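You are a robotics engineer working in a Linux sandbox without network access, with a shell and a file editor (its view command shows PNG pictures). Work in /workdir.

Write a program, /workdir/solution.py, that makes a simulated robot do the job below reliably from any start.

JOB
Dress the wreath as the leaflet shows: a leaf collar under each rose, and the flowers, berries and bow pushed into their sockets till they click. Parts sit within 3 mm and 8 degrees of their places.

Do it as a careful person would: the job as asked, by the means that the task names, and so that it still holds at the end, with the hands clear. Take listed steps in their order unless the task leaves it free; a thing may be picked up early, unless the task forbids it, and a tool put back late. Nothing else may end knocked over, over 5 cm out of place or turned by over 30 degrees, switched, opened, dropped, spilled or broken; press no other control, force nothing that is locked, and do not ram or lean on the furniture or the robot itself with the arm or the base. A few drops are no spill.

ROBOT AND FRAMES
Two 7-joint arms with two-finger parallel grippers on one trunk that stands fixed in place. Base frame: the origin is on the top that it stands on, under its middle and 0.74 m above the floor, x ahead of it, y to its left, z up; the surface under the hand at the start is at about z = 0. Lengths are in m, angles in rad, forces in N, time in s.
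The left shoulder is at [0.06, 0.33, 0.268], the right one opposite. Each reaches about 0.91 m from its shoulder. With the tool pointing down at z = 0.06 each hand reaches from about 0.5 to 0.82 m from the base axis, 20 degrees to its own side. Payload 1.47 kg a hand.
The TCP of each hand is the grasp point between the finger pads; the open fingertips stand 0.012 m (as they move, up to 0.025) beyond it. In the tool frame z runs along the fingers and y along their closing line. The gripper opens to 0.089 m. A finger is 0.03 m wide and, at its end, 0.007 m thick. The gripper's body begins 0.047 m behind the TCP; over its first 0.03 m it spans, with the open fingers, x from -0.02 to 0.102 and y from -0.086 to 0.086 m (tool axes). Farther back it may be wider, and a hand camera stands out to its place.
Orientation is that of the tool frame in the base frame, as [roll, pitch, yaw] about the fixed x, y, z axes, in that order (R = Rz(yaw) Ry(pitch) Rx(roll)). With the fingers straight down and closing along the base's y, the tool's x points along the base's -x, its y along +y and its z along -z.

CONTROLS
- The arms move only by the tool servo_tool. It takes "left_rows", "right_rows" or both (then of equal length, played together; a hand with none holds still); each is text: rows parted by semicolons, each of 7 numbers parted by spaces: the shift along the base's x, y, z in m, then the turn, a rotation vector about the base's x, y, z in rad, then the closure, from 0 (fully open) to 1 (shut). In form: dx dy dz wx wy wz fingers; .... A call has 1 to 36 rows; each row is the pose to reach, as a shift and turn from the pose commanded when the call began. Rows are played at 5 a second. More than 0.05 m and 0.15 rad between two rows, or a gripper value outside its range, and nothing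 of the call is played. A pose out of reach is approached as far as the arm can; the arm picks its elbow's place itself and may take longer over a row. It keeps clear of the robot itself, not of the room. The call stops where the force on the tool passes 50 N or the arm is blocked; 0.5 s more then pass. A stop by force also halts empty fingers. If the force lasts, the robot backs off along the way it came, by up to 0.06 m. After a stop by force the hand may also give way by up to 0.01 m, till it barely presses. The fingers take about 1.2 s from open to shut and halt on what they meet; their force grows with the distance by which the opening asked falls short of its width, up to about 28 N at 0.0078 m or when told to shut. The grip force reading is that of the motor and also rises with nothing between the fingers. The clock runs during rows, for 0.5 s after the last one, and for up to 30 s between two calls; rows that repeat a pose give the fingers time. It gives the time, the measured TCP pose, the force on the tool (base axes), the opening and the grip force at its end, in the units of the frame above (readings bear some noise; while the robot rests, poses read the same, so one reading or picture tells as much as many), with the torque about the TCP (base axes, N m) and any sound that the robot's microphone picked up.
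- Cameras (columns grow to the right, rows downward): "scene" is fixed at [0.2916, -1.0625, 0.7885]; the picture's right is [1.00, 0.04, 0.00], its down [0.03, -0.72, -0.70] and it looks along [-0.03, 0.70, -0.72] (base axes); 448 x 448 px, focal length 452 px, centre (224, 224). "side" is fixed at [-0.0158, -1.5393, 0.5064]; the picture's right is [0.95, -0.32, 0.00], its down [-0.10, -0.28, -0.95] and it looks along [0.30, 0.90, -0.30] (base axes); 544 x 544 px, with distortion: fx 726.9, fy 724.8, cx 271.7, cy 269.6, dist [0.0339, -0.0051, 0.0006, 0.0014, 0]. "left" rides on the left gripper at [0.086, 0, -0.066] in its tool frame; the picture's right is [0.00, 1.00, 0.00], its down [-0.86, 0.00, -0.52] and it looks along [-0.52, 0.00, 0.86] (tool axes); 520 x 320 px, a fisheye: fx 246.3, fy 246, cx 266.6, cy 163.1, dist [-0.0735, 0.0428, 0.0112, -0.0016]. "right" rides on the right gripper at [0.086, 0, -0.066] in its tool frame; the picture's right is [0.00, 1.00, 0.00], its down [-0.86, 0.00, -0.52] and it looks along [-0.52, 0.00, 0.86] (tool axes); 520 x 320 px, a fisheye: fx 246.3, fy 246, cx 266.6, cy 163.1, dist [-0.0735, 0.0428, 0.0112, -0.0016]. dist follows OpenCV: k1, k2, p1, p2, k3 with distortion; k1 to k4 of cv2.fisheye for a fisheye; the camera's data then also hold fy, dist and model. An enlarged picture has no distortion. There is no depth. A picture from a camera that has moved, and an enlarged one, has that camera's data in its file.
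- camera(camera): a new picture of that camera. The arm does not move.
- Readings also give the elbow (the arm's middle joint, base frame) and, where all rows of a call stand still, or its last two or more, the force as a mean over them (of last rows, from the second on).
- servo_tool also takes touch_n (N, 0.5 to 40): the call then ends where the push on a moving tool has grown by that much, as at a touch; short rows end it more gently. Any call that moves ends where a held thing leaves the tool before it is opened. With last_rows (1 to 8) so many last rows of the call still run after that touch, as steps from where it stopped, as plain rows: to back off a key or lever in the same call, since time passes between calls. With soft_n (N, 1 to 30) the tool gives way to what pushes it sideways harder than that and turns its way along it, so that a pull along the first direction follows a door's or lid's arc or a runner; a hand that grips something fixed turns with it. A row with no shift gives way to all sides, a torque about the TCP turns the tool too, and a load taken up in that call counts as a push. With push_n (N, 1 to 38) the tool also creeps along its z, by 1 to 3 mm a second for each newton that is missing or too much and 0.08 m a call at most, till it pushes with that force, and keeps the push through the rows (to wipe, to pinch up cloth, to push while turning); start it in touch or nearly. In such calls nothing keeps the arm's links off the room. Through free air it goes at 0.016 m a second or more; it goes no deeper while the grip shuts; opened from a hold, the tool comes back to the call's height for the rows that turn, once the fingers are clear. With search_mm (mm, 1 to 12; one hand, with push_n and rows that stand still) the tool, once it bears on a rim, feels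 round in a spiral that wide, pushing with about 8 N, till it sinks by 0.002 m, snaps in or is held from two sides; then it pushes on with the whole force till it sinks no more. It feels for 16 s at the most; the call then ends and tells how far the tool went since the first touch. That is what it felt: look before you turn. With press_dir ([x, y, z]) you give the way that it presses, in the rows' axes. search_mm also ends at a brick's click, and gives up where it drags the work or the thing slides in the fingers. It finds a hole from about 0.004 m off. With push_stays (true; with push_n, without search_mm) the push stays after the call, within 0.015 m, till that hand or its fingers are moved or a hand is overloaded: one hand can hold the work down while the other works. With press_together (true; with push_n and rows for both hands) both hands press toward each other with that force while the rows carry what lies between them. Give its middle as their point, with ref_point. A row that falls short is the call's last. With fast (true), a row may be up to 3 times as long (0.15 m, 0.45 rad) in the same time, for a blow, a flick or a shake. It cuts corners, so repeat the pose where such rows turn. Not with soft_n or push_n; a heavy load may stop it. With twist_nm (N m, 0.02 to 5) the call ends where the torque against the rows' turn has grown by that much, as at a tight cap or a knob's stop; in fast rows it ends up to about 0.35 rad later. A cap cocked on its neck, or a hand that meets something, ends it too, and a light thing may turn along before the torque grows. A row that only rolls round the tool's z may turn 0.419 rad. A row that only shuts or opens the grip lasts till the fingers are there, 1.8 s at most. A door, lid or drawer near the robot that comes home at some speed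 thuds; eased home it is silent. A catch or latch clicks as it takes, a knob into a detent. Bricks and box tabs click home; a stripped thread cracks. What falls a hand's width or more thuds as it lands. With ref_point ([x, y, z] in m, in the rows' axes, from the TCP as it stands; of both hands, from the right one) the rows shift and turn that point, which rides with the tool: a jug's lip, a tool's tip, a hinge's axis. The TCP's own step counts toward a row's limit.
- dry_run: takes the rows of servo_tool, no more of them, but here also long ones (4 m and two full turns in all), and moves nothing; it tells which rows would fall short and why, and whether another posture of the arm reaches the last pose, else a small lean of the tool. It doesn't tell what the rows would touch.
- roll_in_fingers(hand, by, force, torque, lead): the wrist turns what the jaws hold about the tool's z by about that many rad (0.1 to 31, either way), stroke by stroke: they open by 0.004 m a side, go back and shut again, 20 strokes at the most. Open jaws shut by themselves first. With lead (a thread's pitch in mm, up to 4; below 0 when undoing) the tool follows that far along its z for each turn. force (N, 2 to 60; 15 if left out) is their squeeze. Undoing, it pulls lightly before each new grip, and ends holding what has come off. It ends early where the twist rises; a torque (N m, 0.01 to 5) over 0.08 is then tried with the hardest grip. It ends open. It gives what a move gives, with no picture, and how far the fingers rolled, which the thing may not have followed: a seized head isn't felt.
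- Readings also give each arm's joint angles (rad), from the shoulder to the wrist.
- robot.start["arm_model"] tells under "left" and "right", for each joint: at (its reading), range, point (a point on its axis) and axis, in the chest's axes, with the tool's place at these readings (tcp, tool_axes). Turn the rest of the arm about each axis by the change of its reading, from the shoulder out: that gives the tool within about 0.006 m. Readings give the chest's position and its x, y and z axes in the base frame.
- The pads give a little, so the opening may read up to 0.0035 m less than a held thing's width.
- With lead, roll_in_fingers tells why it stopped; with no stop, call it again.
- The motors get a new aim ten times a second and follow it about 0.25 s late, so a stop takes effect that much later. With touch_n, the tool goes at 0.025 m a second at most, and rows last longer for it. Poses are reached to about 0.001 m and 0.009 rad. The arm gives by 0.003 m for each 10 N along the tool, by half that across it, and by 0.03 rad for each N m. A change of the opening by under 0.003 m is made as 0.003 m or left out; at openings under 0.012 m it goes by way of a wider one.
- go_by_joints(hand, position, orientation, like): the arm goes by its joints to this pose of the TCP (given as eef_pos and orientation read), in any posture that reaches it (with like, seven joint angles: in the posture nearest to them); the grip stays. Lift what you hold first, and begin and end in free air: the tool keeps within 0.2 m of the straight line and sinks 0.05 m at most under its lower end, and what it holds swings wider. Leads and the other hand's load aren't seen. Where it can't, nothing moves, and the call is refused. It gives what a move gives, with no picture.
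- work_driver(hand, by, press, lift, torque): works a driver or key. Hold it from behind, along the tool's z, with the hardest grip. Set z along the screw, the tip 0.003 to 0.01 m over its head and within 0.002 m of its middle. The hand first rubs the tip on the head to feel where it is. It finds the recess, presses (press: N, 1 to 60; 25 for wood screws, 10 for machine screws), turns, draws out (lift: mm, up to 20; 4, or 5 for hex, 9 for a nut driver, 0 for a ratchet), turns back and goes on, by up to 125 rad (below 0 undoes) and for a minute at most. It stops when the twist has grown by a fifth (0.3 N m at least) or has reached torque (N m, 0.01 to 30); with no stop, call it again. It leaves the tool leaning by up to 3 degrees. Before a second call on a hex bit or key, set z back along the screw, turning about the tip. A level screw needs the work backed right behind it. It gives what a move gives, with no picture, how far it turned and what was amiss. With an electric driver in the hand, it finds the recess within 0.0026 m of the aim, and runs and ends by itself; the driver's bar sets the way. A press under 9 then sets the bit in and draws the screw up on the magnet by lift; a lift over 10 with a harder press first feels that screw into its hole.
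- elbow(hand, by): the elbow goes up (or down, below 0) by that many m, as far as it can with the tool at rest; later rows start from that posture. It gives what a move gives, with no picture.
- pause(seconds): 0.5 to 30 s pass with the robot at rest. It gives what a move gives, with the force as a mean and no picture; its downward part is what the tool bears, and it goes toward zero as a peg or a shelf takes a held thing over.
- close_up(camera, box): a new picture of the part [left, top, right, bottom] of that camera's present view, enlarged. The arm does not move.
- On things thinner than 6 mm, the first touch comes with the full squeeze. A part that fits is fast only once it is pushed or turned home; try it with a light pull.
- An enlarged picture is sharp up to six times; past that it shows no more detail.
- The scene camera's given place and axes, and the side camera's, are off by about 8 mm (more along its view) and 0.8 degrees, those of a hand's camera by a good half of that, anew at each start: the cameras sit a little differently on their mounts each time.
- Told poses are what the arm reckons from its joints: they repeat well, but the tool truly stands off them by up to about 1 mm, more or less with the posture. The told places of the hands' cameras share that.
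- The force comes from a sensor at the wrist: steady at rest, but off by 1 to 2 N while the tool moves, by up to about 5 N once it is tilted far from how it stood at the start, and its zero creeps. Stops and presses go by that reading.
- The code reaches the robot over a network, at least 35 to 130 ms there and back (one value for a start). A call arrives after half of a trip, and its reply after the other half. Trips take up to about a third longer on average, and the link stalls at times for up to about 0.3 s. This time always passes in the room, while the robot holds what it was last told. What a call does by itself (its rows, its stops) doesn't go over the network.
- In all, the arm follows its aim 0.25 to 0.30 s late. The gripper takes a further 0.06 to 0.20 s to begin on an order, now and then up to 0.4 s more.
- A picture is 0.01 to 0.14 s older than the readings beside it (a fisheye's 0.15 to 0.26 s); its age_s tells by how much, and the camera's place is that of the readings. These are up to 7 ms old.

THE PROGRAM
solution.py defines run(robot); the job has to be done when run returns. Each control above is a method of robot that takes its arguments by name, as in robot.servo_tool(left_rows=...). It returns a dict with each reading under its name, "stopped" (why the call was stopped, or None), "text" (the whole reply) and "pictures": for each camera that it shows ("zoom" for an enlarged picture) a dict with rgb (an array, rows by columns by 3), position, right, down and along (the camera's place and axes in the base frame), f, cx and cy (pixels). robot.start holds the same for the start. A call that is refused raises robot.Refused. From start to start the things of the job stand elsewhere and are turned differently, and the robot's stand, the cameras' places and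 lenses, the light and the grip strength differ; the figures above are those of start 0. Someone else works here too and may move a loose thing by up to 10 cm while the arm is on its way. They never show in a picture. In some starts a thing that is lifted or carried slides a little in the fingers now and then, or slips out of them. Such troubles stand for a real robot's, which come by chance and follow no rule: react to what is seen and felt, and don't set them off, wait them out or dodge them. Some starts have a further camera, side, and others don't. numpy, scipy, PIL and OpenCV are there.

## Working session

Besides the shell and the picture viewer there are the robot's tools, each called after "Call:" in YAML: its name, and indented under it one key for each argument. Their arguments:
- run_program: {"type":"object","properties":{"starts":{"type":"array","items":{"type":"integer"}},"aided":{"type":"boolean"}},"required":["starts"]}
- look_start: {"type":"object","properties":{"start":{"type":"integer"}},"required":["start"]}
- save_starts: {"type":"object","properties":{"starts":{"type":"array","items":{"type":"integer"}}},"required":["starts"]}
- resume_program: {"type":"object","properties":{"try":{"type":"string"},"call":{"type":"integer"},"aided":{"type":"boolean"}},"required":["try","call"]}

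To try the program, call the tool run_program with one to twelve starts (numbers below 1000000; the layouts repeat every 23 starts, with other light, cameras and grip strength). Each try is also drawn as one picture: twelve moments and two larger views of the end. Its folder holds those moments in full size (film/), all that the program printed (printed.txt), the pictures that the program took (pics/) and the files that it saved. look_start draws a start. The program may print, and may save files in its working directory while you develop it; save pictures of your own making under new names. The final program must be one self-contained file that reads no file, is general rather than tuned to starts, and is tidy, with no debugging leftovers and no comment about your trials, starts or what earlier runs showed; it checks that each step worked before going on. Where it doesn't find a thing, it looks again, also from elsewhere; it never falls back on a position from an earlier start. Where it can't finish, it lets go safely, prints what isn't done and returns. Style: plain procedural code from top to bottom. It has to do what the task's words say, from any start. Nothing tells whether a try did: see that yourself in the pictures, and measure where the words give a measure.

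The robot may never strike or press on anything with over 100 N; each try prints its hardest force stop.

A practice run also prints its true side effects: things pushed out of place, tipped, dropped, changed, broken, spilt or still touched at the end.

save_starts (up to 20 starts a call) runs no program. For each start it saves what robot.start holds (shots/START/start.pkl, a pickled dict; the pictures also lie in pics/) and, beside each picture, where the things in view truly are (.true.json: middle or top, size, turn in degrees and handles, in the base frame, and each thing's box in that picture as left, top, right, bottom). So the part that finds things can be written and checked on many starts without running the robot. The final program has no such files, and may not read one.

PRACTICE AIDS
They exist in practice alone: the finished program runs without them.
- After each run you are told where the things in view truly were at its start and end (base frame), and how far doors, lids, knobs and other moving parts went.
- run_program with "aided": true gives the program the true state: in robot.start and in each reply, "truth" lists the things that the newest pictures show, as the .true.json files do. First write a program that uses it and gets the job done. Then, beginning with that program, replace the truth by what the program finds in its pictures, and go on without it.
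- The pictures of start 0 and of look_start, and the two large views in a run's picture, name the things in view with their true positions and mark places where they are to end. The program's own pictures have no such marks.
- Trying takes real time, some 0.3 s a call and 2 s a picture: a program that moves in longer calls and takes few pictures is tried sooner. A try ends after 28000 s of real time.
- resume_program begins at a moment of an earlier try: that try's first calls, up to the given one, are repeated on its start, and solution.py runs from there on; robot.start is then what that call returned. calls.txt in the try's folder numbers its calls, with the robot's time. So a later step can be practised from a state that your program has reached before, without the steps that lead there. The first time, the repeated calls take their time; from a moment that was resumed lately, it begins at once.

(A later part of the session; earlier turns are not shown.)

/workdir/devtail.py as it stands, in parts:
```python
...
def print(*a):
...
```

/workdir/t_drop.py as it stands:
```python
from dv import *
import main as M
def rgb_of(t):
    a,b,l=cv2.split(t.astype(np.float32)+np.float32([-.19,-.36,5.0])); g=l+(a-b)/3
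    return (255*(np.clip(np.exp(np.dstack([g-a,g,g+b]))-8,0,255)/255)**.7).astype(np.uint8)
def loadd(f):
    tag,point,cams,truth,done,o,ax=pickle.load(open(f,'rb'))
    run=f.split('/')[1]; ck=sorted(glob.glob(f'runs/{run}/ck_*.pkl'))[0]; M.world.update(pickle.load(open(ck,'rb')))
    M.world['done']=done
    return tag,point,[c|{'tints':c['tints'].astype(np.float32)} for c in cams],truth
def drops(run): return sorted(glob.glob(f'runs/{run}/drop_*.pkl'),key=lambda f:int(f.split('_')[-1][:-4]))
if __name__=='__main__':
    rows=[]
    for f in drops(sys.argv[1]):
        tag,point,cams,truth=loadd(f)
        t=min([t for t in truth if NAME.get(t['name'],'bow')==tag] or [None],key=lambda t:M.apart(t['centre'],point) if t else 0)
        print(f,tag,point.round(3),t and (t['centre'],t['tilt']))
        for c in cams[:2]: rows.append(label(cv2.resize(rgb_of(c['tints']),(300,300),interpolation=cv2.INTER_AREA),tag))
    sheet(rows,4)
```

Call:
run_program:
  starts: [74,75,76,77,78,79,80,81,82,83,84,85]

```text
start 74: the program ran to its end; ended at 1800 s after 1125 calls; force stops 0; side effects: none; picture: runs/056_start74/film.png
truly, at the start (base frame, m): leaf collar middle [0.141, 0.014, 0.013], turned -6.0 degrees; leaf collar middle [0.135, 0.163, 0.012], turned -21.0 degrees; leaf collar middle [0.33, 0.04, 0.016], turned -56.0 degrees; leaf collar middle [0.337, 0.199, 0.016], turned -149.0 degrees; leaf collar middle [0.486, 0.062, 0.016], turned 89.0 degrees; leaf collar middle [0.466, 0.235, 0.013], turned 122.0 degrees; yellow mum middle [0.244, 0.018, 0.029], turned 97.0 degrees; purple rose middle [0.524, -0.489, 0.023], turned 97.0 degrees; berry pick middle [0.362, -0.635, 0.031], turned 77.0 degrees; pink rose middle [0.5, -0.574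, 0.032], turned 7.0 degrees; yellow mum middle [0.47, -0.07, 0.031], turned -90.0 degrees; cream rose middle [0.452, -0.706, 0.023], turned -80.0 degrees; berry pick middle [0.15, -0.555, 0.022], turned 144.0 degrees; cream rose middle [0.145, -0.444, 0.023], turned 76.0 degrees; yellow mum middle [0.24, -0.712, 0.02], turned 1.0 degrees; pink rose middle [0.38, -0.485, 0.034], turned -90.0 degrees
truly, at the end (base frame, m): leaf collar middle [0.366, -0.364, 0.036], turned 0.0 degrees; leaf collar middle [0.446, -0.186, 0.036], turned -13.0 degrees; leaf collar middle [0.26, -0.349, 0.036], turned -43.0 degrees; leaf collar middle [0.259, -0.13, 0.036], turned -79.0 degrees; leaf collar middle [0.447, -0.293, 0.036], turned 86.0 degrees; leaf collar middle [0.365, -0.115, 0.036], turned 121.0 degrees; yellow mum middle [0.219, -0.169, 0.051], turned -12.0 degrees; purple rose middle [0.26, -0.35, 0.054], turned -121.0 degrees; berry pick middle [0.458, -0.239, 0.053], turned -130.0 degrees; pink rose middle [0.365, -0.115, 0.054], turned 119.0 degrees; yellow mum middle [0.22, -0.312, 0.051], turned 111.0 degrees; cream rose middle [0.446, -0.185, 0.054], turned -144.0 degrees; berry pick middle [0.311, -0.369, 0.053], turned -173.0 degrees; cream rose middle [0.447, -0.293, 0.054], turned -77.0 degrees; yellow mum middle [0.413, -0.141, 0.051], turned -28.0 degrees; pink rose middle [0.366, -0.364, 0.054], turned 157.0 degrees
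The pink slipped out of the right hand.
The berry slipped out of the right hand.
The mum slipped out of the right hand.
The wreath is dressed.

start 75: the program ran to its end; ended at 1570 s after 981 calls; force stops 0; side effects: none; picture: runs/056_start75/film.png
truly, at the start (base frame, m): leaf collar middle [0.202, 0.037, 0.016], turned -178.0 degrees; leaf collar middle [0.203, 0.141, 0.016], turned 24.0 degrees; leaf collar middle [0.295, -0.023, 0.016], turned -92.0 degrees; leaf collar middle [0.35, 0.127, 0.016], turned -82.0 degrees; leaf collar middle [0.451, 0.03, 0.016], turned 162.0 degrees; leaf collar middle [0.473, 0.203, 0.016], turned -73.0 degrees; yellow mum middle [0.172, -0.046, 0.029], turned -86.0 degrees; purple rose middle [0.465, -0.49, 0.034], turned -90.0 degrees; berry pick middle [0.272, -0.715, 0.022], turned 24.0 degrees; pink rose middle [0.465, -0.575, 0.034], turned -90.0 degrees; yellow mum middle [0.47, -0.07, 0.031], turned -90.0 degrees; cream rose middle [0.509, -0.655, 0.023], turned 2.0 degrees; berry pick middle [0.199, -0.654, 0.031], turned 118.0 degrees; cream rose middle [0.38, -0.57, 0.034], turned -90.0 degrees; yellow mum middle [0.231, -0.439, 0.029], turned 67.0 degrees; pink rose middle [0.308, -0.503, 0.025], turned 62.0 degrees
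truly, at the end (base frame, m): leaf collar middle [0.45, -0.29, 0.036], turned -174.0 degrees; leaf collar middle [0.448, -0.183, 0.036], turned 35.0 degrees; leaf collar middle [0.263, -0.349, 0.036], turned 9.0 degrees; leaf collar middle [0.259, -0.129, 0.036], turned -77.0 degrees; leaf collar middle [0.369, -0.362, 0.036], turned 161.0 degrees; leaf collar middle [0.365, -0.113, 0.036], turned -76.0 degrees; yellow mum middle [0.417, -0.335, 0.051], turned 160.0 degrees; purple rose middle [0.263, -0.349, 0.054], turned -93.0 degrees; berry pick middle [0.311, -0.11, 0.053], turned -58.0 degrees; pink rose middle [0.366, -0.113, 0.054], turned 174.0 degrees; yellow mum middle [0.223, -0.312, 0.051], turned 134.0 degrees; cream rose middle [0.448, -0.183, 0.054], turned -15.0 degrees; berry pick middle [0.46, -0.236, 0.053], turned 76.0 degrees; cream rose middle [0.449, -0.29, 0.054], turned -162.0 degrees; yellow mum middle [0.414, -0.139, 0.051], turned -95.0 degrees; pink rose middle [0.37, -0.362, 0.054], turned -7.0 degrees
The wreath is dressed.

start 76: the program ran to its end; ended at 1685 s after 1044 calls; force stops 0; side effects: none; picture: runs/056_start76/film.png
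truly, at the start (base frame, m): leaf collar middle [0.199, 0.018, 0.016], turned -166.0 degrees; leaf collar middle [0.142, 0.142, 0.013], turned 66.0 degrees; leaf collar middle [0.375, 0.024, 0.016], turned 150.0 degrees; leaf collar middle [0.33, 0.152, 0.016], turned -39.0 degrees; leaf collar middle [0.512, 0.054, 0.015], turned 90.0 degrees; leaf collar middle [0.487, 0.17, 0.016], turned -70.0 degrees; yellow mum middle [0.19, -0.07, 0.031], turned -90.0 degrees; purple rose middle [0.465, -0.49, 0.034], turned -90.0 degrees; berry pick middle [0.173, -0.439, 0.031], turned 115.0 degrees; pink rose middle [0.446, -0.556, 0.032], turned -86.0 degrees; yellow mum middle [0.47, -0.07, 0.031], turned -90.0 degrees; cream rose middle [0.486, -0.668, 0.032], turned -179.0 degrees; berry pick middle [0.385, -0.528, 0.027], turned 35.0 degrees; cream rose middle [0.152, -0.588, 0.023], turned -9.0 degrees; yellow mum middle [0.207, -0.504, 0.029], turned 173.0 degrees; pink rose middle [0.38, -0.485, 0.034], turned -91.0 degrees
truly, at the end (base frame, m): leaf collar middle [0.37, -0.362, 0.036], turned -173.0 degrees; leaf collar middle [0.365, -0.112, 0.036], turned 51.0 degrees; leaf collar middle [0.263, -0.35, 0.036], turned 153.0 degrees; leaf collar middle [0.448, -0.182, 0.036], turned -37.0 degrees; leaf collar middle [0.449, -0.289, 0.036], turned 79.0 degrees; leaf collar middle [0.259, -0.13, 0.036], turned -68.0 degrees; yellow mum middle [0.414, -0.139, 0.051], turned -160.0 degrees; purple rose middle [0.263, -0.35, 0.054], turned -70.0 degrees; berry pick middle [0.315, -0.367, 0.053], turned -130.0 degrees; pink rose middle [0.365, -0.113, 0.054], turned 146.0 degrees; yellow mum middle [0.223, -0.312, 0.051], turned 123.0 degrees; cream rose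 middle [0.447, -0.182, 0.054], turned 68.0 degrees; berry pick middle [0.46, -0.235, 0.053], turned -94.0 degrees; cream rose middle [0.45, -0.289, 0.054], turned -33.0 degrees; yellow mum middle [0.418, -0.334, 0.051], turned -117.0 degrees; pink rose middle [0.37, -0.362, 0.054], turned 158.0 degrees
The mum slipped out of the right hand.
The wreath is dressed.

start 77: the program ran to its end; ended at 1686 s after 1055 calls; force stops 0; side effects: none; picture: runs/056_start77/film.png
truly, at the start (base frame, m): leaf collar middle [0.189, 0.006, 0.016], turned 82.0 degrees; leaf collar middle [0.167, 0.163, 0.016], turned -147.0 degrees; leaf collar middle [0.33, 0.04, 0.016], turned -56.0 degrees; leaf collar middle [0.31, 0.158, 0.016], turned 168.0 degrees; leaf collar middle [0.456, 0.091, 0.016], turned -8.0 degrees; leaf collar middle [0.448, 0.234, 0.013], turned 100.0 degrees; yellow mum middle [0.19, -0.07, 0.031], turned -90.0 degrees; purple rose middle [0.162, -0.51, 0.032], turned -69.0 degrees; berry pick middle [0.235, -0.492, 0.031], turned -130.0 degrees; pink rose middle [0.509, -0.557, 0.023], turned 91.0 degrees; yellow mum middle [0.47, -0.07, 0.031], turned -90.0 degrees; cream rose middle [0.466, -0.689, 0.032], turned -163.0 degrees; berry pick middle [0.238, -0.711, 0.022], turned -127.0 degrees; cream rose middle [0.38, -0.57, 0.034], turned -90.0 degrees; yellow mum middle [0.307, -0.458, 0.023], turned -173.0 degrees; pink rose middle [0.38, -0.45, 0.032], turned -179.0 degrees
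truly, at the end (base frame, m): leaf collar middle [0.369, -0.365, 0.036], turned 77.0 degrees; leaf collar middle [0.451, -0.186, 0.036], turned -146.0 degrees; leaf collar middle [0.263, -0.35, 0.036], turned 47.0 degrees; leaf collar middle [0.263, -0.129, 0.036], turned 126.0 degrees; leaf collar middle [0.45, -0.294, 0.036], turned -20.0 degrees; leaf collar middle [0.369, -0.115, 0.036], turned 96.0 degrees; yellow mum middle [0.223, -0.312, 0.051], turned 163.0 degrees; purple rose middle [0.263, -0.35, 0.054], turned -120.0 degrees; berry pick middle [0.314, -0.369, 0.053], turned -61.0 degrees; pink rose middle [0.369, -0.115, 0.054], turned -14.0 degrees; yellow mum middle [0.417, -0.338, 0.051], turned -149.0 degrees; cream rose middle [0.45, -0.186, 0.054], turned 35.0 degrees; berry pick middle [0.314, -0.111, 0.053], turned -111.0 degrees; cream rose middle [0.45, -0.294, 0.054], turned 114.0 degrees; yellow mum middle [0.223, -0.168, 0.051], turned 1.0 degrees; pink rose middle [0.369, -0.364, 0.054], turned 98.0 degrees
The cream slipped out of the right hand.
The wreath is dressed.

start 78: the program ran to its end; ended at 1528 s after 960 calls; force stops 0; side effects: none; picture: runs/056_start78/film.png
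truly, at the start (base frame, m): leaf collar middle [0.151, 0.004, 0.015], turned 5.0 degrees; leaf collar middle [0.171, 0.175, 0.016], turned 70.0 degrees; leaf collar middle [0.288, 0.017, 0.016], turned -104.0 degrees; leaf collar middle [0.322, 0.234, 0.013], turned -97.0 degrees; leaf collar middle [0.46, 0.035, 0.016], turned -170.0 degrees; leaf collar middle [0.49, 0.209, 0.016], turned -106.0 degrees; yellow mum middle [0.19, -0.07, 0.031], turned -90.0 degrees; purple rose middle [0.484, -0.48, 0.032], turned 120.0 degrees; berry pick middle [0.349, -0.557, 0.031], turned 28.0 degrees; pink rose middle [0.465, -0.575, 0.034], turned -90.0 degrees; yellow mum middle [0.406, 0.186, 0.029], turned 19.0 degrees; cream rose middle [0.451, -0.677, 0.032], turned -178.0 degrees; berry pick middle [0.232, -0.659, 0.031], turned 143.0 degrees; cream rose middle [0.269, -0.561, 0.032], turned 24.0 degrees; yellow mum middle [0.188, -0.445, 0.029], turned -153.0 degrees; pink rose middle [0.362, -0.461, 0.032], turned 52.0 degrees
truly, at the end (base frame, m): leaf collar middle [0.449, -0.292, 0.036], turned 6.0 degrees; leaf collar middle [0.449, -0.185, 0.036], turned 88.0 degrees; leaf collar middle [0.262, -0.349, 0.036], turned 25.0 degrees; leaf collar middle [0.261, -0.129, 0.036], turned -116.0 degrees; leaf collar middle [0.369, -0.363, 0.036], turned 179.0 degrees; leaf collar middle [0.368, -0.114, 0.036], turned -105.0 degrees; yellow mum middle [0.223, -0.311, 0.051], turned -107.0 degrees; purple rose middle [0.262, -0.349, 0.054], turned 108.0 degrees; berry pick middle [0.314, -0.368, 0.053], turned -150.0 degrees; pink rose middle [0.368, -0.114, 0.054], turned -167.0 degrees; yellow mum middle [0.417, -0.337, 0.051], turned 20.0 degrees; cream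 rose middle [0.449, -0.185, 0.054], turned 97.0 degrees; berry pick middle [0.313, -0.11, 0.053], turned -166.0 degrees; cream rose middle [0.449, -0.292, 0.054], turned 18.0 degrees; yellow mum middle [0.222, -0.167, 0.051], turned -28.0 degrees; pink rose middle [0.369, -0.363, 0.054], turned -82.0 degrees
The wreath is dressed.

start 79: the program ran to its end; ended at 1820 s after 1144 calls; force stops 0; side effects: none; picture: runs/056_start79/film.png
truly, at the start (base frame, m): leaf collar middle [0.22, 0.04, 0.016], turned -90.0 degrees; leaf collar middle [0.184, 0.149, 0.016], turned -83.0 degrees; leaf collar middle [0.323, 0.073, 0.016], turned 59.0 degrees; leaf collar middle [0.36, 0.21, 0.016], turned -13.0 degrees; leaf collar middle [0.44, 0.04, 0.016], turned -22.0 degrees; leaf collar middle [0.467, 0.187, 0.016], turned -177.0 degrees; yellow mum middle [0.142, 0.025, 0.02], turned -121.0 degrees; purple rose middle [0.465, -0.49, 0.034], turned -90.0 degrees; berry pick middle [0.254, -0.46, 0.031], turned 56.0 degrees; pink rose middle [0.465, -0.575, 0.034], turned -90.0 degrees; yellow mum middle [0.47, -0.07, 0.031], turned -90.0 degrees; cream rose middle [0.465, -0.66, 0.034], turned -90.0 degrees; berry pick middle [0.362, -0.613, 0.031], turned 98.0 degrees; cream rose middle [0.38, -0.57, 0.034], turned -90.0 degrees; yellow mum middle [0.218, -0.624, 0.029], turned -175.0 degrees; pink rose middle [0.341, -0.486, 0.032], turned 84.0 degrees
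truly, at the end (base frame, m): leaf collar middle [0.365, -0.115, 0.036], turned -95.0 degrees; leaf collar middle [0.446, -0.293, 0.036], turned -95.0 degrees; leaf collar middle [0.259, -0.349, 0.036], turned 129.0 degrees; leaf collar middle [0.447, -0.185, 0.036], turned -2.0 degrees; leaf collar middle [0.366, -0.363, 0.036], turned -29.0 degrees; leaf collar middle [0.258, -0.13, 0.036], turned -177.0 degrees; yellow mum middle [0.414, -0.337, 0.051], turned 81.0 degrees; purple rose middle [0.259, -0.349, 0.054], turned 32.0 degrees; berry pick middle [0.311, -0.368, 0.053], turned 93.0 degrees; pink rose middle [0.365, -0.114, 0.054], turned 163.0 degrees; yellow mum middle [0.22, -0.311, 0.051], turned 113.0 degrees; cream rose middle [0.446, -0.185, 0.054], turned 138.0 degrees; berry pick middle [0.458, -0.239, 0.053], turned 44.0 degrees; cream rose middle [0.447, -0.292, 0.054], turned -171.0 degrees; yellow mum middle [0.219, -0.168, 0.051], turned -157.0 degrees; pink rose middle [0.366, -0.363, 0.054], turned -176.0 degrees
The pink slipped out of the right hand.
The wreath is dressed.

start 80: the program ran to its end; ended at 2093 s after 1311 calls; force stops 0; side effects: none; picture: runs/056_start80/film.png
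truly, at the start (base frame, m): leaf collar middle [0.22, 0.04, 0.016], turned -90.0 degrees; leaf collar middle [0.137, 0.195, 0.013], turned 17.0 degrees; leaf collar middle [0.319, 0.065, 0.016], turned 85.0 degrees; leaf collar middle [0.341, 0.213, 0.016], turned 140.0 degrees; leaf collar middle [0.496, 0.085, 0.016], turned 39.0 degrees; leaf collar middle [0.491, 0.231, 0.014], turned -42.0 degrees; yellow mum middle [0.19, -0.07, 0.031], turned -90.0 degrees; purple rose middle [0.465, -0.49, 0.034], turned -90.0 degrees; berry pick middle [0.257, -0.485, 0.031], turned -175.0 degrees; pink rose middle [0.523, -0.699, 0.023], turned 20.0 degrees; yellow mum middle [0.431, -0.017, 0.029], turned 157.0 degrees; cream rose middle [0.306, -0.718, 0.023], turned -157.0 degrees; berry pick middle [0.524, -0.493, 0.022], turned 87.0 degrees; cream rose middle [0.188, -0.674, 0.032], turned 127.0 degrees; yellow mum middle [0.381, -0.455, 0.029], turned -130.0 degrees; pink rose middle [0.36, -0.536, 0.032], turned 0.0 degrees
truly, at the end (base frame, m): leaf collar middle [0.446, -0.187, 0.036], turned -62.0 degrees; leaf collar middle [0.367, -0.364, 0.036], turned -34.0 degrees; leaf collar middle [0.26, -0.351, 0.036], turned 19.0 degrees; leaf collar middle [0.447, -0.294, 0.036], turned 97.0 degrees; leaf collar middle [0.366, -0.115, 0.036], turned 50.0 degrees; leaf collar middle [0.259, -0.131, 0.036], turned -23.0 degrees; yellow mum middle [0.415, -0.338, 0.051], turned 78.0 degrees; purple rose middle [0.26, -0.351, 0.054], turned 36.0 degrees; berry pick middle [0.311, -0.112, 0.053], turned 36.0 degrees; pink rose middle [0.366, -0.116, 0.054], turned -116.0 degrees; yellow mum middle [0.221, -0.313, 0.051], turned 20.0 degrees; cream rose middle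 [0.447, -0.187, 0.054], turned 68.0 degrees; berry pick middle [0.312, -0.37, 0.053], turned -20.0 degrees; cream rose middle [0.447, -0.294, 0.054], turned 101.0 degrees; yellow mum middle [0.22, -0.169, 0.051], turned 6.0 degrees; pink rose middle [0.367, -0.365, 0.054], turned -13.0 degrees
The berry slipped out of the right hand.
The wreath is dressed.

start 81: the program ran to its end; ended at 1542 s after 1016 calls; force stops 0; side effects: none; picture: runs/056_start81/film.png
truly, at the start (base frame, m): leaf collar middle [0.168, 0.044, 0.016], turned 169.0 degrees; leaf collar middle [0.22, 0.152, 0.016], turned -73.0 degrees; leaf collar middle [0.39, -0.025, 0.016], turned -97.0 degrees; leaf collar middle [0.364, 0.183, 0.016], turned 101.0 degrees; leaf collar middle [0.491, 0.033, 0.016], turned 159.0 degrees; leaf collar middle [0.492, 0.202, 0.016], turned 100.0 degrees; yellow mum middle [0.171, -0.042, 0.029], turned 81.0 degrees; purple rose middle [0.465, -0.49, 0.034], turned -90.0 degrees; berry pick middle [0.233, -0.67, 0.031], turned -45.0 degrees; pink rose middle [0.4, -0.597, 0.032], turned 10.0 degrees; yellow mum middle [0.47, -0.07, 0.031], turned -90.0 degrees; cream rose middle [0.519, -0.685, 0.023], turned 79.0 degrees; berry pick middle [0.331, -0.584, 0.031], turned 50.0 degrees; cream rose middle [0.308, -0.713, 0.023], turned 167.0 degrees; yellow mum middle [0.19, -0.41, 0.031], turned -90.0 degrees; pink rose middle [0.335, -0.453, 0.032], turned 109.0 degrees
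truly, at the end (base frame, m): leaf collar middle [0.45, -0.294, 0.036], turned 169.0 degrees; leaf collar middle [0.45, -0.186, 0.036], turned -74.0 degrees; leaf collar middle [0.262, -0.349, 0.036], turned 63.0 degrees; leaf collar middle [0.262, -0.129, 0.036], turned 92.0 degrees; leaf collar middle [0.368, -0.363, 0.036], turned 151.0 degrees; leaf collar middle [0.369, -0.115, 0.036], turned 86.0 degrees; yellow mum middle [0.417, -0.337, 0.051], turned -30.0 degrees; purple rose middle [0.262, -0.349, 0.054], turned -72.0 degrees; berry pick middle [0.314, -0.11, 0.053], turned -7.0 degrees; pink rose middle [0.369, -0.115, 0.054], turned -108.0 degrees; yellow mum middle [0.223, -0.311, 0.051], turned 109.0 degrees; cream rose middle [0.45, -0.186, 0.054], turned -56.0 degrees; berry pick middle [0.461, -0.239, 0.053], turned -1.0 degrees; cream rose middle [0.45, -0.293, 0.054], turned 164.0 degrees; yellow mum middle [0.417, -0.141, 0.051], turned -110.0 degrees; pink rose middle [0.369, -0.364, 0.054], turned 25.0 degrees
The wreath is dressed.

start 82: the program ran to its end; ended at 2112 s after 1295 calls; force stops 0; side effects: none; picture: runs/056_start82/film.png
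truly, at the start (base frame, m): leaf collar middle [0.194, 0.05, 0.016], turned -26.0 degrees; leaf collar middle [0.15, 0.18, 0.015], turned 8.0 degrees; leaf collar middle [0.33, 0.04, 0.016], turned -56.0 degrees; leaf collar middle [0.33, 0.152, 0.016], turned -39.0 degrees; leaf collar middle [0.44, 0.04, 0.016], turned -22.0 degrees; leaf collar middle [0.491, 0.181, 0.016], turned -42.0 degrees; yellow mum middle [0.19, -0.07, 0.031], turned -90.0 degrees; purple rose middle [0.305, -0.54, 0.032], turned -82.0 degrees; berry pick middle [0.338, -0.601, 0.03], turned -47.0 degrees; pink rose middle [0.508, -0.574, 0.023], turned -119.0 degrees; yellow mum middle [0.47, -0.07, 0.031], turned -90.0 degrees; cream rose middle [0.509, -0.708, 0.023], turned 138.0 degrees; berry pick middle [0.224, -0.69, 0.031], turned 27.0 degrees; cream rose middle [0.38, -0.57, 0.034], turned -91.0 degrees; yellow mum middle [0.195, -0.618, 0.029], turned 116.0 degrees; pink rose middle [0.415, -0.458, 0.032], turned 145.0 degrees
truly, at the end (base frame, m): leaf collar middle [0.449, -0.293, 0.036], turned -29.0 degrees; leaf collar middle [0.449, -0.187, 0.036], turned -55.0 degrees; leaf collar middle [0.262, -0.351, 0.036], turned -43.0 degrees; leaf collar middle [0.26, -0.131, 0.036], turned -39.0 degrees; leaf collar middle [0.369, -0.365, 0.036], turned -24.0 degrees; leaf collar middle [0.367, -0.116, 0.036], turned -48.0 degrees; yellow mum middle [0.223, -0.313, 0.051], turned 54.0 degrees; purple rose middle [0.262, -0.351, 0.054], turned -139.0 degrees; berry pick middle [0.314, -0.37, 0.053], turned 97.0 degrees; pink rose middle [0.367, -0.116, 0.054], turned 24.0 degrees; yellow mum middle [0.417, -0.338, 0.051], turned -132.0 degrees; cream rose middle [0.448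, -0.186, 0.054], turned 91.0 degrees; berry pick middle [0.46, -0.24, 0.053], turned -60.0 degrees; cream rose middle [0.449, -0.294, 0.054], turned 104.0 degrees; yellow mum middle [0.222, -0.17, 0.051], turned -92.0 degrees; pink rose middle [0.369, -0.365, 0.054], turned 39.0 degrees
The pink slipped out of the right hand.
The mum slipped out of the right hand.
The berry slipped out of the right hand.
The wreath is dressed.

start 83: the program ran to its end; ended at 1624 s after 1022 calls; force stops 0; side effects: none; picture: runs/056_start83/film.png
truly, at the start (base frame, m): leaf collar middle [0.146, 0.049, 0.014], turned 4.0 degrees; leaf collar middle [0.159, 0.165, 0.016], turned 56.0 degrees; leaf collar middle [0.279, 0.007, 0.016], turned -123.0 degrees; leaf collar middle [0.352, 0.166, 0.016], turned -87.0 degrees; leaf collar middle [0.519, 0.068, 0.013], turned -13.0 degrees; leaf collar middle [0.467, 0.195, 0.016], turned 78.0 degrees; yellow mum middle [0.427, 0.034, 0.029], turned 153.0 degrees; purple rose middle [0.373, -0.704, 0.023], turned -70.0 degrees; berry pick middle [0.246, -0.596, 0.029], turned 113.0 degrees; pink rose middle [0.475, -0.637, 0.032], turned -179.0 degrees; yellow mum middle [0.47, -0.07, 0.031], turned -90.0 degrees; cream rose middle [0.503, -0.711, 0.023], turned 29.0 degrees; berry pick middle [0.304, -0.714, 0.022], turned 178.0 degrees; cream rose middle [0.368, -0.596, 0.032], turned 33.0 degrees; yellow mum middle [0.146, -0.457, 0.02], turned 38.0 degrees; pink rose middle [0.429, -0.479, 0.032], turned -134.0 degrees
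truly, at the end (base frame, m): leaf collar middle [0.369, -0.365, 0.036], turned 27.0 degrees; leaf collar middle [0.449, -0.187, 0.036], turned 51.0 degrees; leaf collar middle [0.263, -0.352, 0.036], turned -87.0 degrees; leaf collar middle [0.261, -0.131, 0.036], turned -95.0 degrees; leaf collar middle [0.451, -0.294, 0.036], turned -12.0 degrees; leaf collar middle [0.368, -0.116, 0.036], turned 75.0 degrees; yellow mum middle [0.418, -0.338, 0.051], turned 86.0 degrees; purple rose middle [0.261, -0.131, 0.054], turned 155.0 degrees; berry pick middle [0.461, -0.24, 0.053], turned 84.0 degrees; pink rose middle [0.368, -0.116, 0.054], turned 65.0 degrees; yellow mum middle [0.224, -0.313, 0.051], turned 108.0 degrees; cream rose middle [0.449, -0.186, 0.054], turned -65.0 degrees; berry pick middle [0.313, -0.112, 0.053], turned 76.0 degrees; cream rose middle [0.45, -0.294, 0.054], turned -61.0 degrees; yellow mum middle [0.416, -0.142, 0.051], turned 27.0 degrees; pink rose middle [0.37, -0.365, 0.054], turned -158.0 degrees
The wreath is dressed.

start 84: the program ran to its end; ended at 1786 s after 1086 calls; force stops 0; side effects: none; picture: runs/056_start84/film.png
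truly, at the start (base frame, m): leaf collar middle [0.22, 0.04, 0.016], turned -90.0 degrees; leaf collar middle [0.153, 0.159, 0.016], turned -7.0 degrees; leaf collar middle [0.33, 0.04, 0.016], turned -56.0 degrees; leaf collar middle [0.272, 0.167, 0.016], turned 49.0 degrees; leaf collar middle [0.476, 0.017, 0.016], turned -165.0 degrees; leaf collar middle [0.481, 0.197, 0.016], turned 44.0 degrees; yellow mum middle [0.14, -0.036, 0.02], turned -14.0 degrees; purple rose middle [0.315, -0.716, 0.023], turned -149.0 degrees; berry pick middle [0.137, -0.251, 0.022], turned -173.0 degrees; pink rose middle [0.518, -0.571, 0.023], turned 68.0 degrees; yellow mum middle [0.47, -0.07, 0.031], turned -90.0 degrees; cream rose middle [0.237, -0.555, 0.032], turned -103.0 degrees; berry pick middle [0.272, -0.438, 0.031], turned -108.0 degrees; cream rose middle [0.38, -0.57, 0.034], turned -90.0 degrees; yellow mum middle [0.161, -0.487, 0.029], turned -85.0 degrees; pink rose middle [0.348, -0.485, 0.032], turned -161.0 degrees
truly, at the end (base frame, m): leaf collar middle [0.366, -0.362, 0.036], turned -91.0 degrees; leaf collar middle [0.448, -0.186, 0.036], turned -52.0 degrees; leaf collar middle [0.26, -0.349, 0.036], turned -43.0 degrees; leaf collar middle [0.26, -0.128, 0.036], turned 69.0 degrees; leaf collar middle [0.447, -0.293, 0.036], turned 177.0 degrees; leaf collar middle [0.366, -0.115, 0.036], turned 40.0 degrees; yellow mum middle [0.415, -0.337, 0.051], turned 75.0 degrees; purple rose middle [0.26, -0.128, 0.054], turned 102.0 degrees; berry pick middle [0.312, -0.368, 0.053], turned 171.0 degrees; pink rose middle [0.367, -0.114, 0.054], turned 33.0 degrees; yellow mum middle [0.221, -0.31, 0.051], turned 91.0 degrees; cream rose middle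 [0.447, -0.293, 0.054], turned -170.0 degrees; berry pick middle [0.459, -0.239, 0.053], turned 51.0 degrees; cream rose middle [0.448, -0.185, 0.054], turned 159.0 degrees; yellow mum middle [0.221, -0.167, 0.051], turned 32.0 degrees; pink rose middle [0.366, -0.363, 0.054], turned 126.0 degrees
The mum slipped out of the right hand.
The mum slipped out of the right hand.
The bow slipped out of the right hand.
The wreath is dressed.

start 85: the program ran to its end; ended at 1986 s after 1212 calls; force stops 0; side effects: none; picture: runs/056_start85/film.png
truly, at the start (base frame, m): leaf collar middle [0.141, 0.03, 0.013], turned 128.0 degrees; leaf collar middle [0.164, 0.156, 0.016], turned -46.0 degrees; leaf collar middle [0.286, 0.034, 0.016], turned -33.0 degrees; leaf collar middle [0.33, 0.152, 0.016], turned -39.0 degrees; leaf collar middle [0.484, 0.052, 0.016], turned 13.0 degrees; leaf collar middle [0.498, 0.234, 0.013], turned 23.0 degrees; yellow mum middle [0.19, -0.07, 0.031], turned -90.0 degrees; purple rose middle [0.511, -0.505, 0.023], turned -167.0 degrees; berry pick middle [0.274, -0.697, 0.019], turned -68.0 degrees; pink rose middle [0.486, -0.585, 0.032], turned 112.0 degrees; yellow mum middle [0.395, -0.048, 0.029], turned -3.0 degrees; cream rose middle [0.517, -0.715, 0.023], turned -39.0 degrees; berry pick middle [0.305, -0.442, 0.031], turned -149.0 degrees; cream rose middle [0.189, -0.643, 0.032], turned 176.0 degrees; yellow mum middle [0.19, -0.41, 0.031], turned -90.0 degrees; pink rose middle [0.346, -0.553, 0.032], turned -71.0 degrees
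truly, at the end (base frame, m): leaf collar middle [0.366, -0.365, 0.036], turned 125.0 degrees; leaf collar middle [0.446, -0.294, 0.036], turned -36.0 degrees; leaf collar middle [0.446, -0.187, 0.036], turned -41.0 degrees; leaf collar middle [0.258, -0.13, 0.036], turned -18.0 degrees; leaf collar middle [0.259, -0.351, 0.036], turned 113.0 degrees; leaf collar middle [0.365, -0.115, 0.036], turned 23.0 degrees; yellow mum middle [0.22, -0.312, 0.051], turned -163.0 degrees; purple rose middle [0.259, -0.35, 0.054], turned 113.0 degrees; berry pick middle [0.311, -0.111, 0.053], turned 16.0 degrees; pink rose middle [0.365, -0.116, 0.054], turned 96.0 degrees; yellow mum middle [0.414, -0.338, 0.051], turned 6.0 degrees; cream rose middle [0.446, -0.186, 0.054], turned -111.0 degrees; berry pick middle [0.311, -0.369, 0.053], turned 5.0 degrees; cream rose middle [0.446, -0.294, 0.054], turned 47.0 degrees; yellow mum middle [0.414, -0.142, 0.051], turned -149.0 degrees; pink rose middle [0.366, -0.364, 0.054], turned -144.0 degrees
The berry slipped out of the right hand.
The berry slipped out of the right hand.
The mum slipped out of the right hand.
The wreath is dressed.
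```

```bash
cd /workdir && ls runs/056_start74 runs/056_start74/film && python -c "
from PIL import Image
import glob
print(Image.open('runs/056_start74/film.png').size, [Image.open(f).size for f in sorted(glob.glob('runs/056_start74/film/*'))[-2:]])"; cat t_end.py; cat bowcrop.py
```

```text
runs/056_start74:
calls.txt
film
film.png
pics
printed.txt
solution.py

runs/056_start74/film:
00_0s.png
01_51s.png
02_102s.png
03_170s.png
04_270s.png
05_417s.png
06_589s.png
07_779s.png
08_967s.png
09_1189s.png
10_1469s.png
11_1800s.png
(1280, 1000) [(640, 400), (640, 400)]
import sys,re
from dv import *
import main as M, pics
from t_drop import rgb_of
rows=[]
for run in sys.argv[1:]:
    F=pics.files(run); calls=sorted(F); w=pickle.load(open(sorted(glob.glob(f'runs/{run}/ck_*.pkl'))[0],'rb')); M.world.update(w)
    cam=M.remounted(M.camera(pic(F[calls[-15]])),w['mount']['right']); cam['position']=cam['position']-w['offset']['right']
    rows.append(label(rgb_of(M.patch(cam,M.plane(M.kit([0,0,.06]),.19,.001,M.turn([np.pi,0,0])@M.turn([0,0,np.pi/2]).T))),run))
    seat=M.seated('bow',0); v=M.view(cam,'bow',seat['point'],.0005,True)
    best=max((M.match('bow',[v],seat['point']+[dx,dy,0],seat['axes']@M.turn([0,0,np.radians(a)])),a,dx,dy) for a in range(-15,16) for dx in np.arange(-3,4)*.001 for dy in np.arange(-3,4)*.001)
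    print(run,'bow score %.2f yaw %d shift %.3f %.3f'%best)
if len(rows)<=5:
    run=sys.argv[1]; F=pics.files(run); w=pickle.load(open(sorted(glob.glob(f'runs/{run}/ck_*.pkl'))[0],'rb')); foot,ax=w['leaflet']
    cam=M.remounted(M.camera(pic(F[sorted(F)[8]])),w['mount']['right'])
    rows.append(rgb_of(M.patch(cam,M.plane(foot+.15*ax[:,1],(.21,.15),.001,ax*[1,-1,-1]))))
sheet(rows,3)
import pickle,numpy as np,cv2,sys
from lib import *
def look(p,X,rad,n=200):
    d=np.array(X)-p['position']; d/=np.linalg.norm(d); U=np.cross(d,[0,0,1.]); U/=np.linalg.norm(U); V=np.cross(d,U)
    return ortho(p,X,rad,2*rad/n,U,V)[0]
def teal(p):
    f=chroma(p['rgb']); ref=np.median(f[f[...,2]>np.log(70)],0); f=f-ref
    return ((f[...,0]>.5)&(f[...,1]>-.15)&(p['rgb'][...,1]>25)).astype(np.float32)
if __name__=='__main__':
  rows=[];out={}
  for s in range(23):
    D=pickle.load(open(f'data/{s}.pkl','rb')); c=D['right'][6:8]; c0=np.array([c[0],c[1]-.33,.03])
    v=0
    for p in D['over'][:3]: o,g=ortho(p,c0,.25,.003,img=teal(p)); v=v+o
    v[g>.17]=0
    _,_,_,(i,j)=cv2.minMaxLoc(cv2.GaussianBlur(v,(0,0),8)); X=c0+[g[i],g[j],0]; out[s]=X
    ims=[]
    for k in range(3):
        T=D['tiles'][4*k:4*k+4]; cand=[look(p,X,.07) for p in T]
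        ims.append(min(cand,key=lambda o:(o.sum(2)==0).mean()))
    r=np.hstack(ims); cv2.putText(r,str(s),(3,14),0,.5,(255,255,0),1); rows.append(r)
  rows.append(rows[0]*0); pickle.dump(out,open('data/bowpos.pk','wb'))
  m=np.vstack([np.hstack(rows[i:i+3]) for i in range(0,24,3)]); cv2.imwrite('v/m.png',m[...,::-1]); print({s:out[s][:2].round(2).tolist() for s in out})
```

View /workdir/runs/056_start84/film.png

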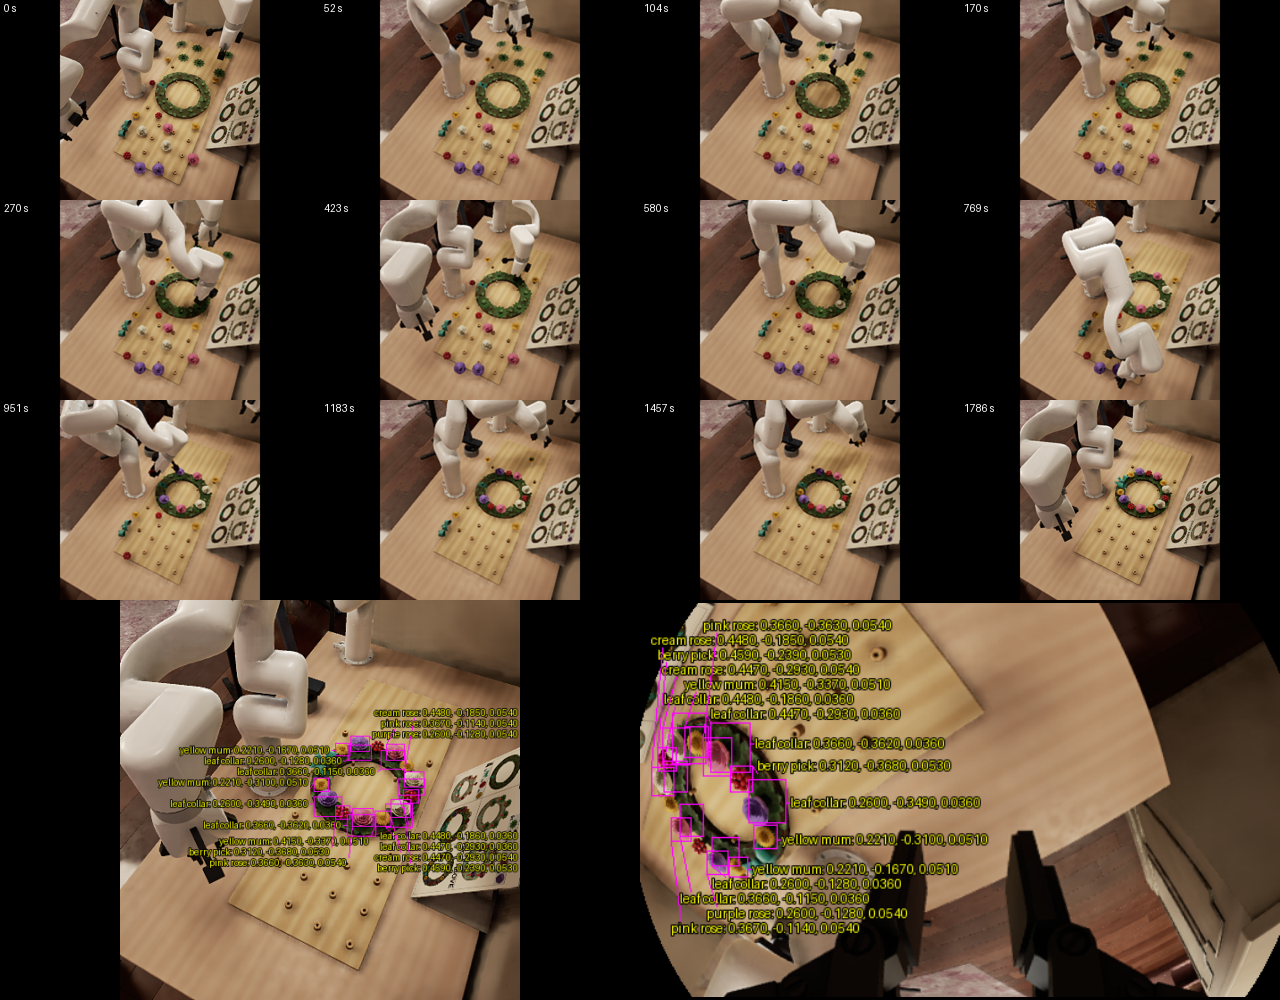

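```bash
cd /workdir; python - <<'E'
import cv2, glob, numpy as np
rows=[]
for s in range(74,86):
    im=cv2.imread(sorted(glob.glob(f'runs/056_start{s}/film/*'))[-1])
    c=im[100:290,280:470]
    c=cv2.resize(c,None,fx=2,fy=2,interpolation=cv2.INTER_CUBIC); c=(255*(c/255.)**.8).astype(np.uint8)
    cv2.putText(c,str(s),(4,18),0,.6,(0,255,255),2); rows.append(c)
cv2.imwrite('v/ends056.png',np.vstack([np.hstack(rows[i:i+4]) for i in range(0,12,4)]))
E
```

```text
(no output)
```

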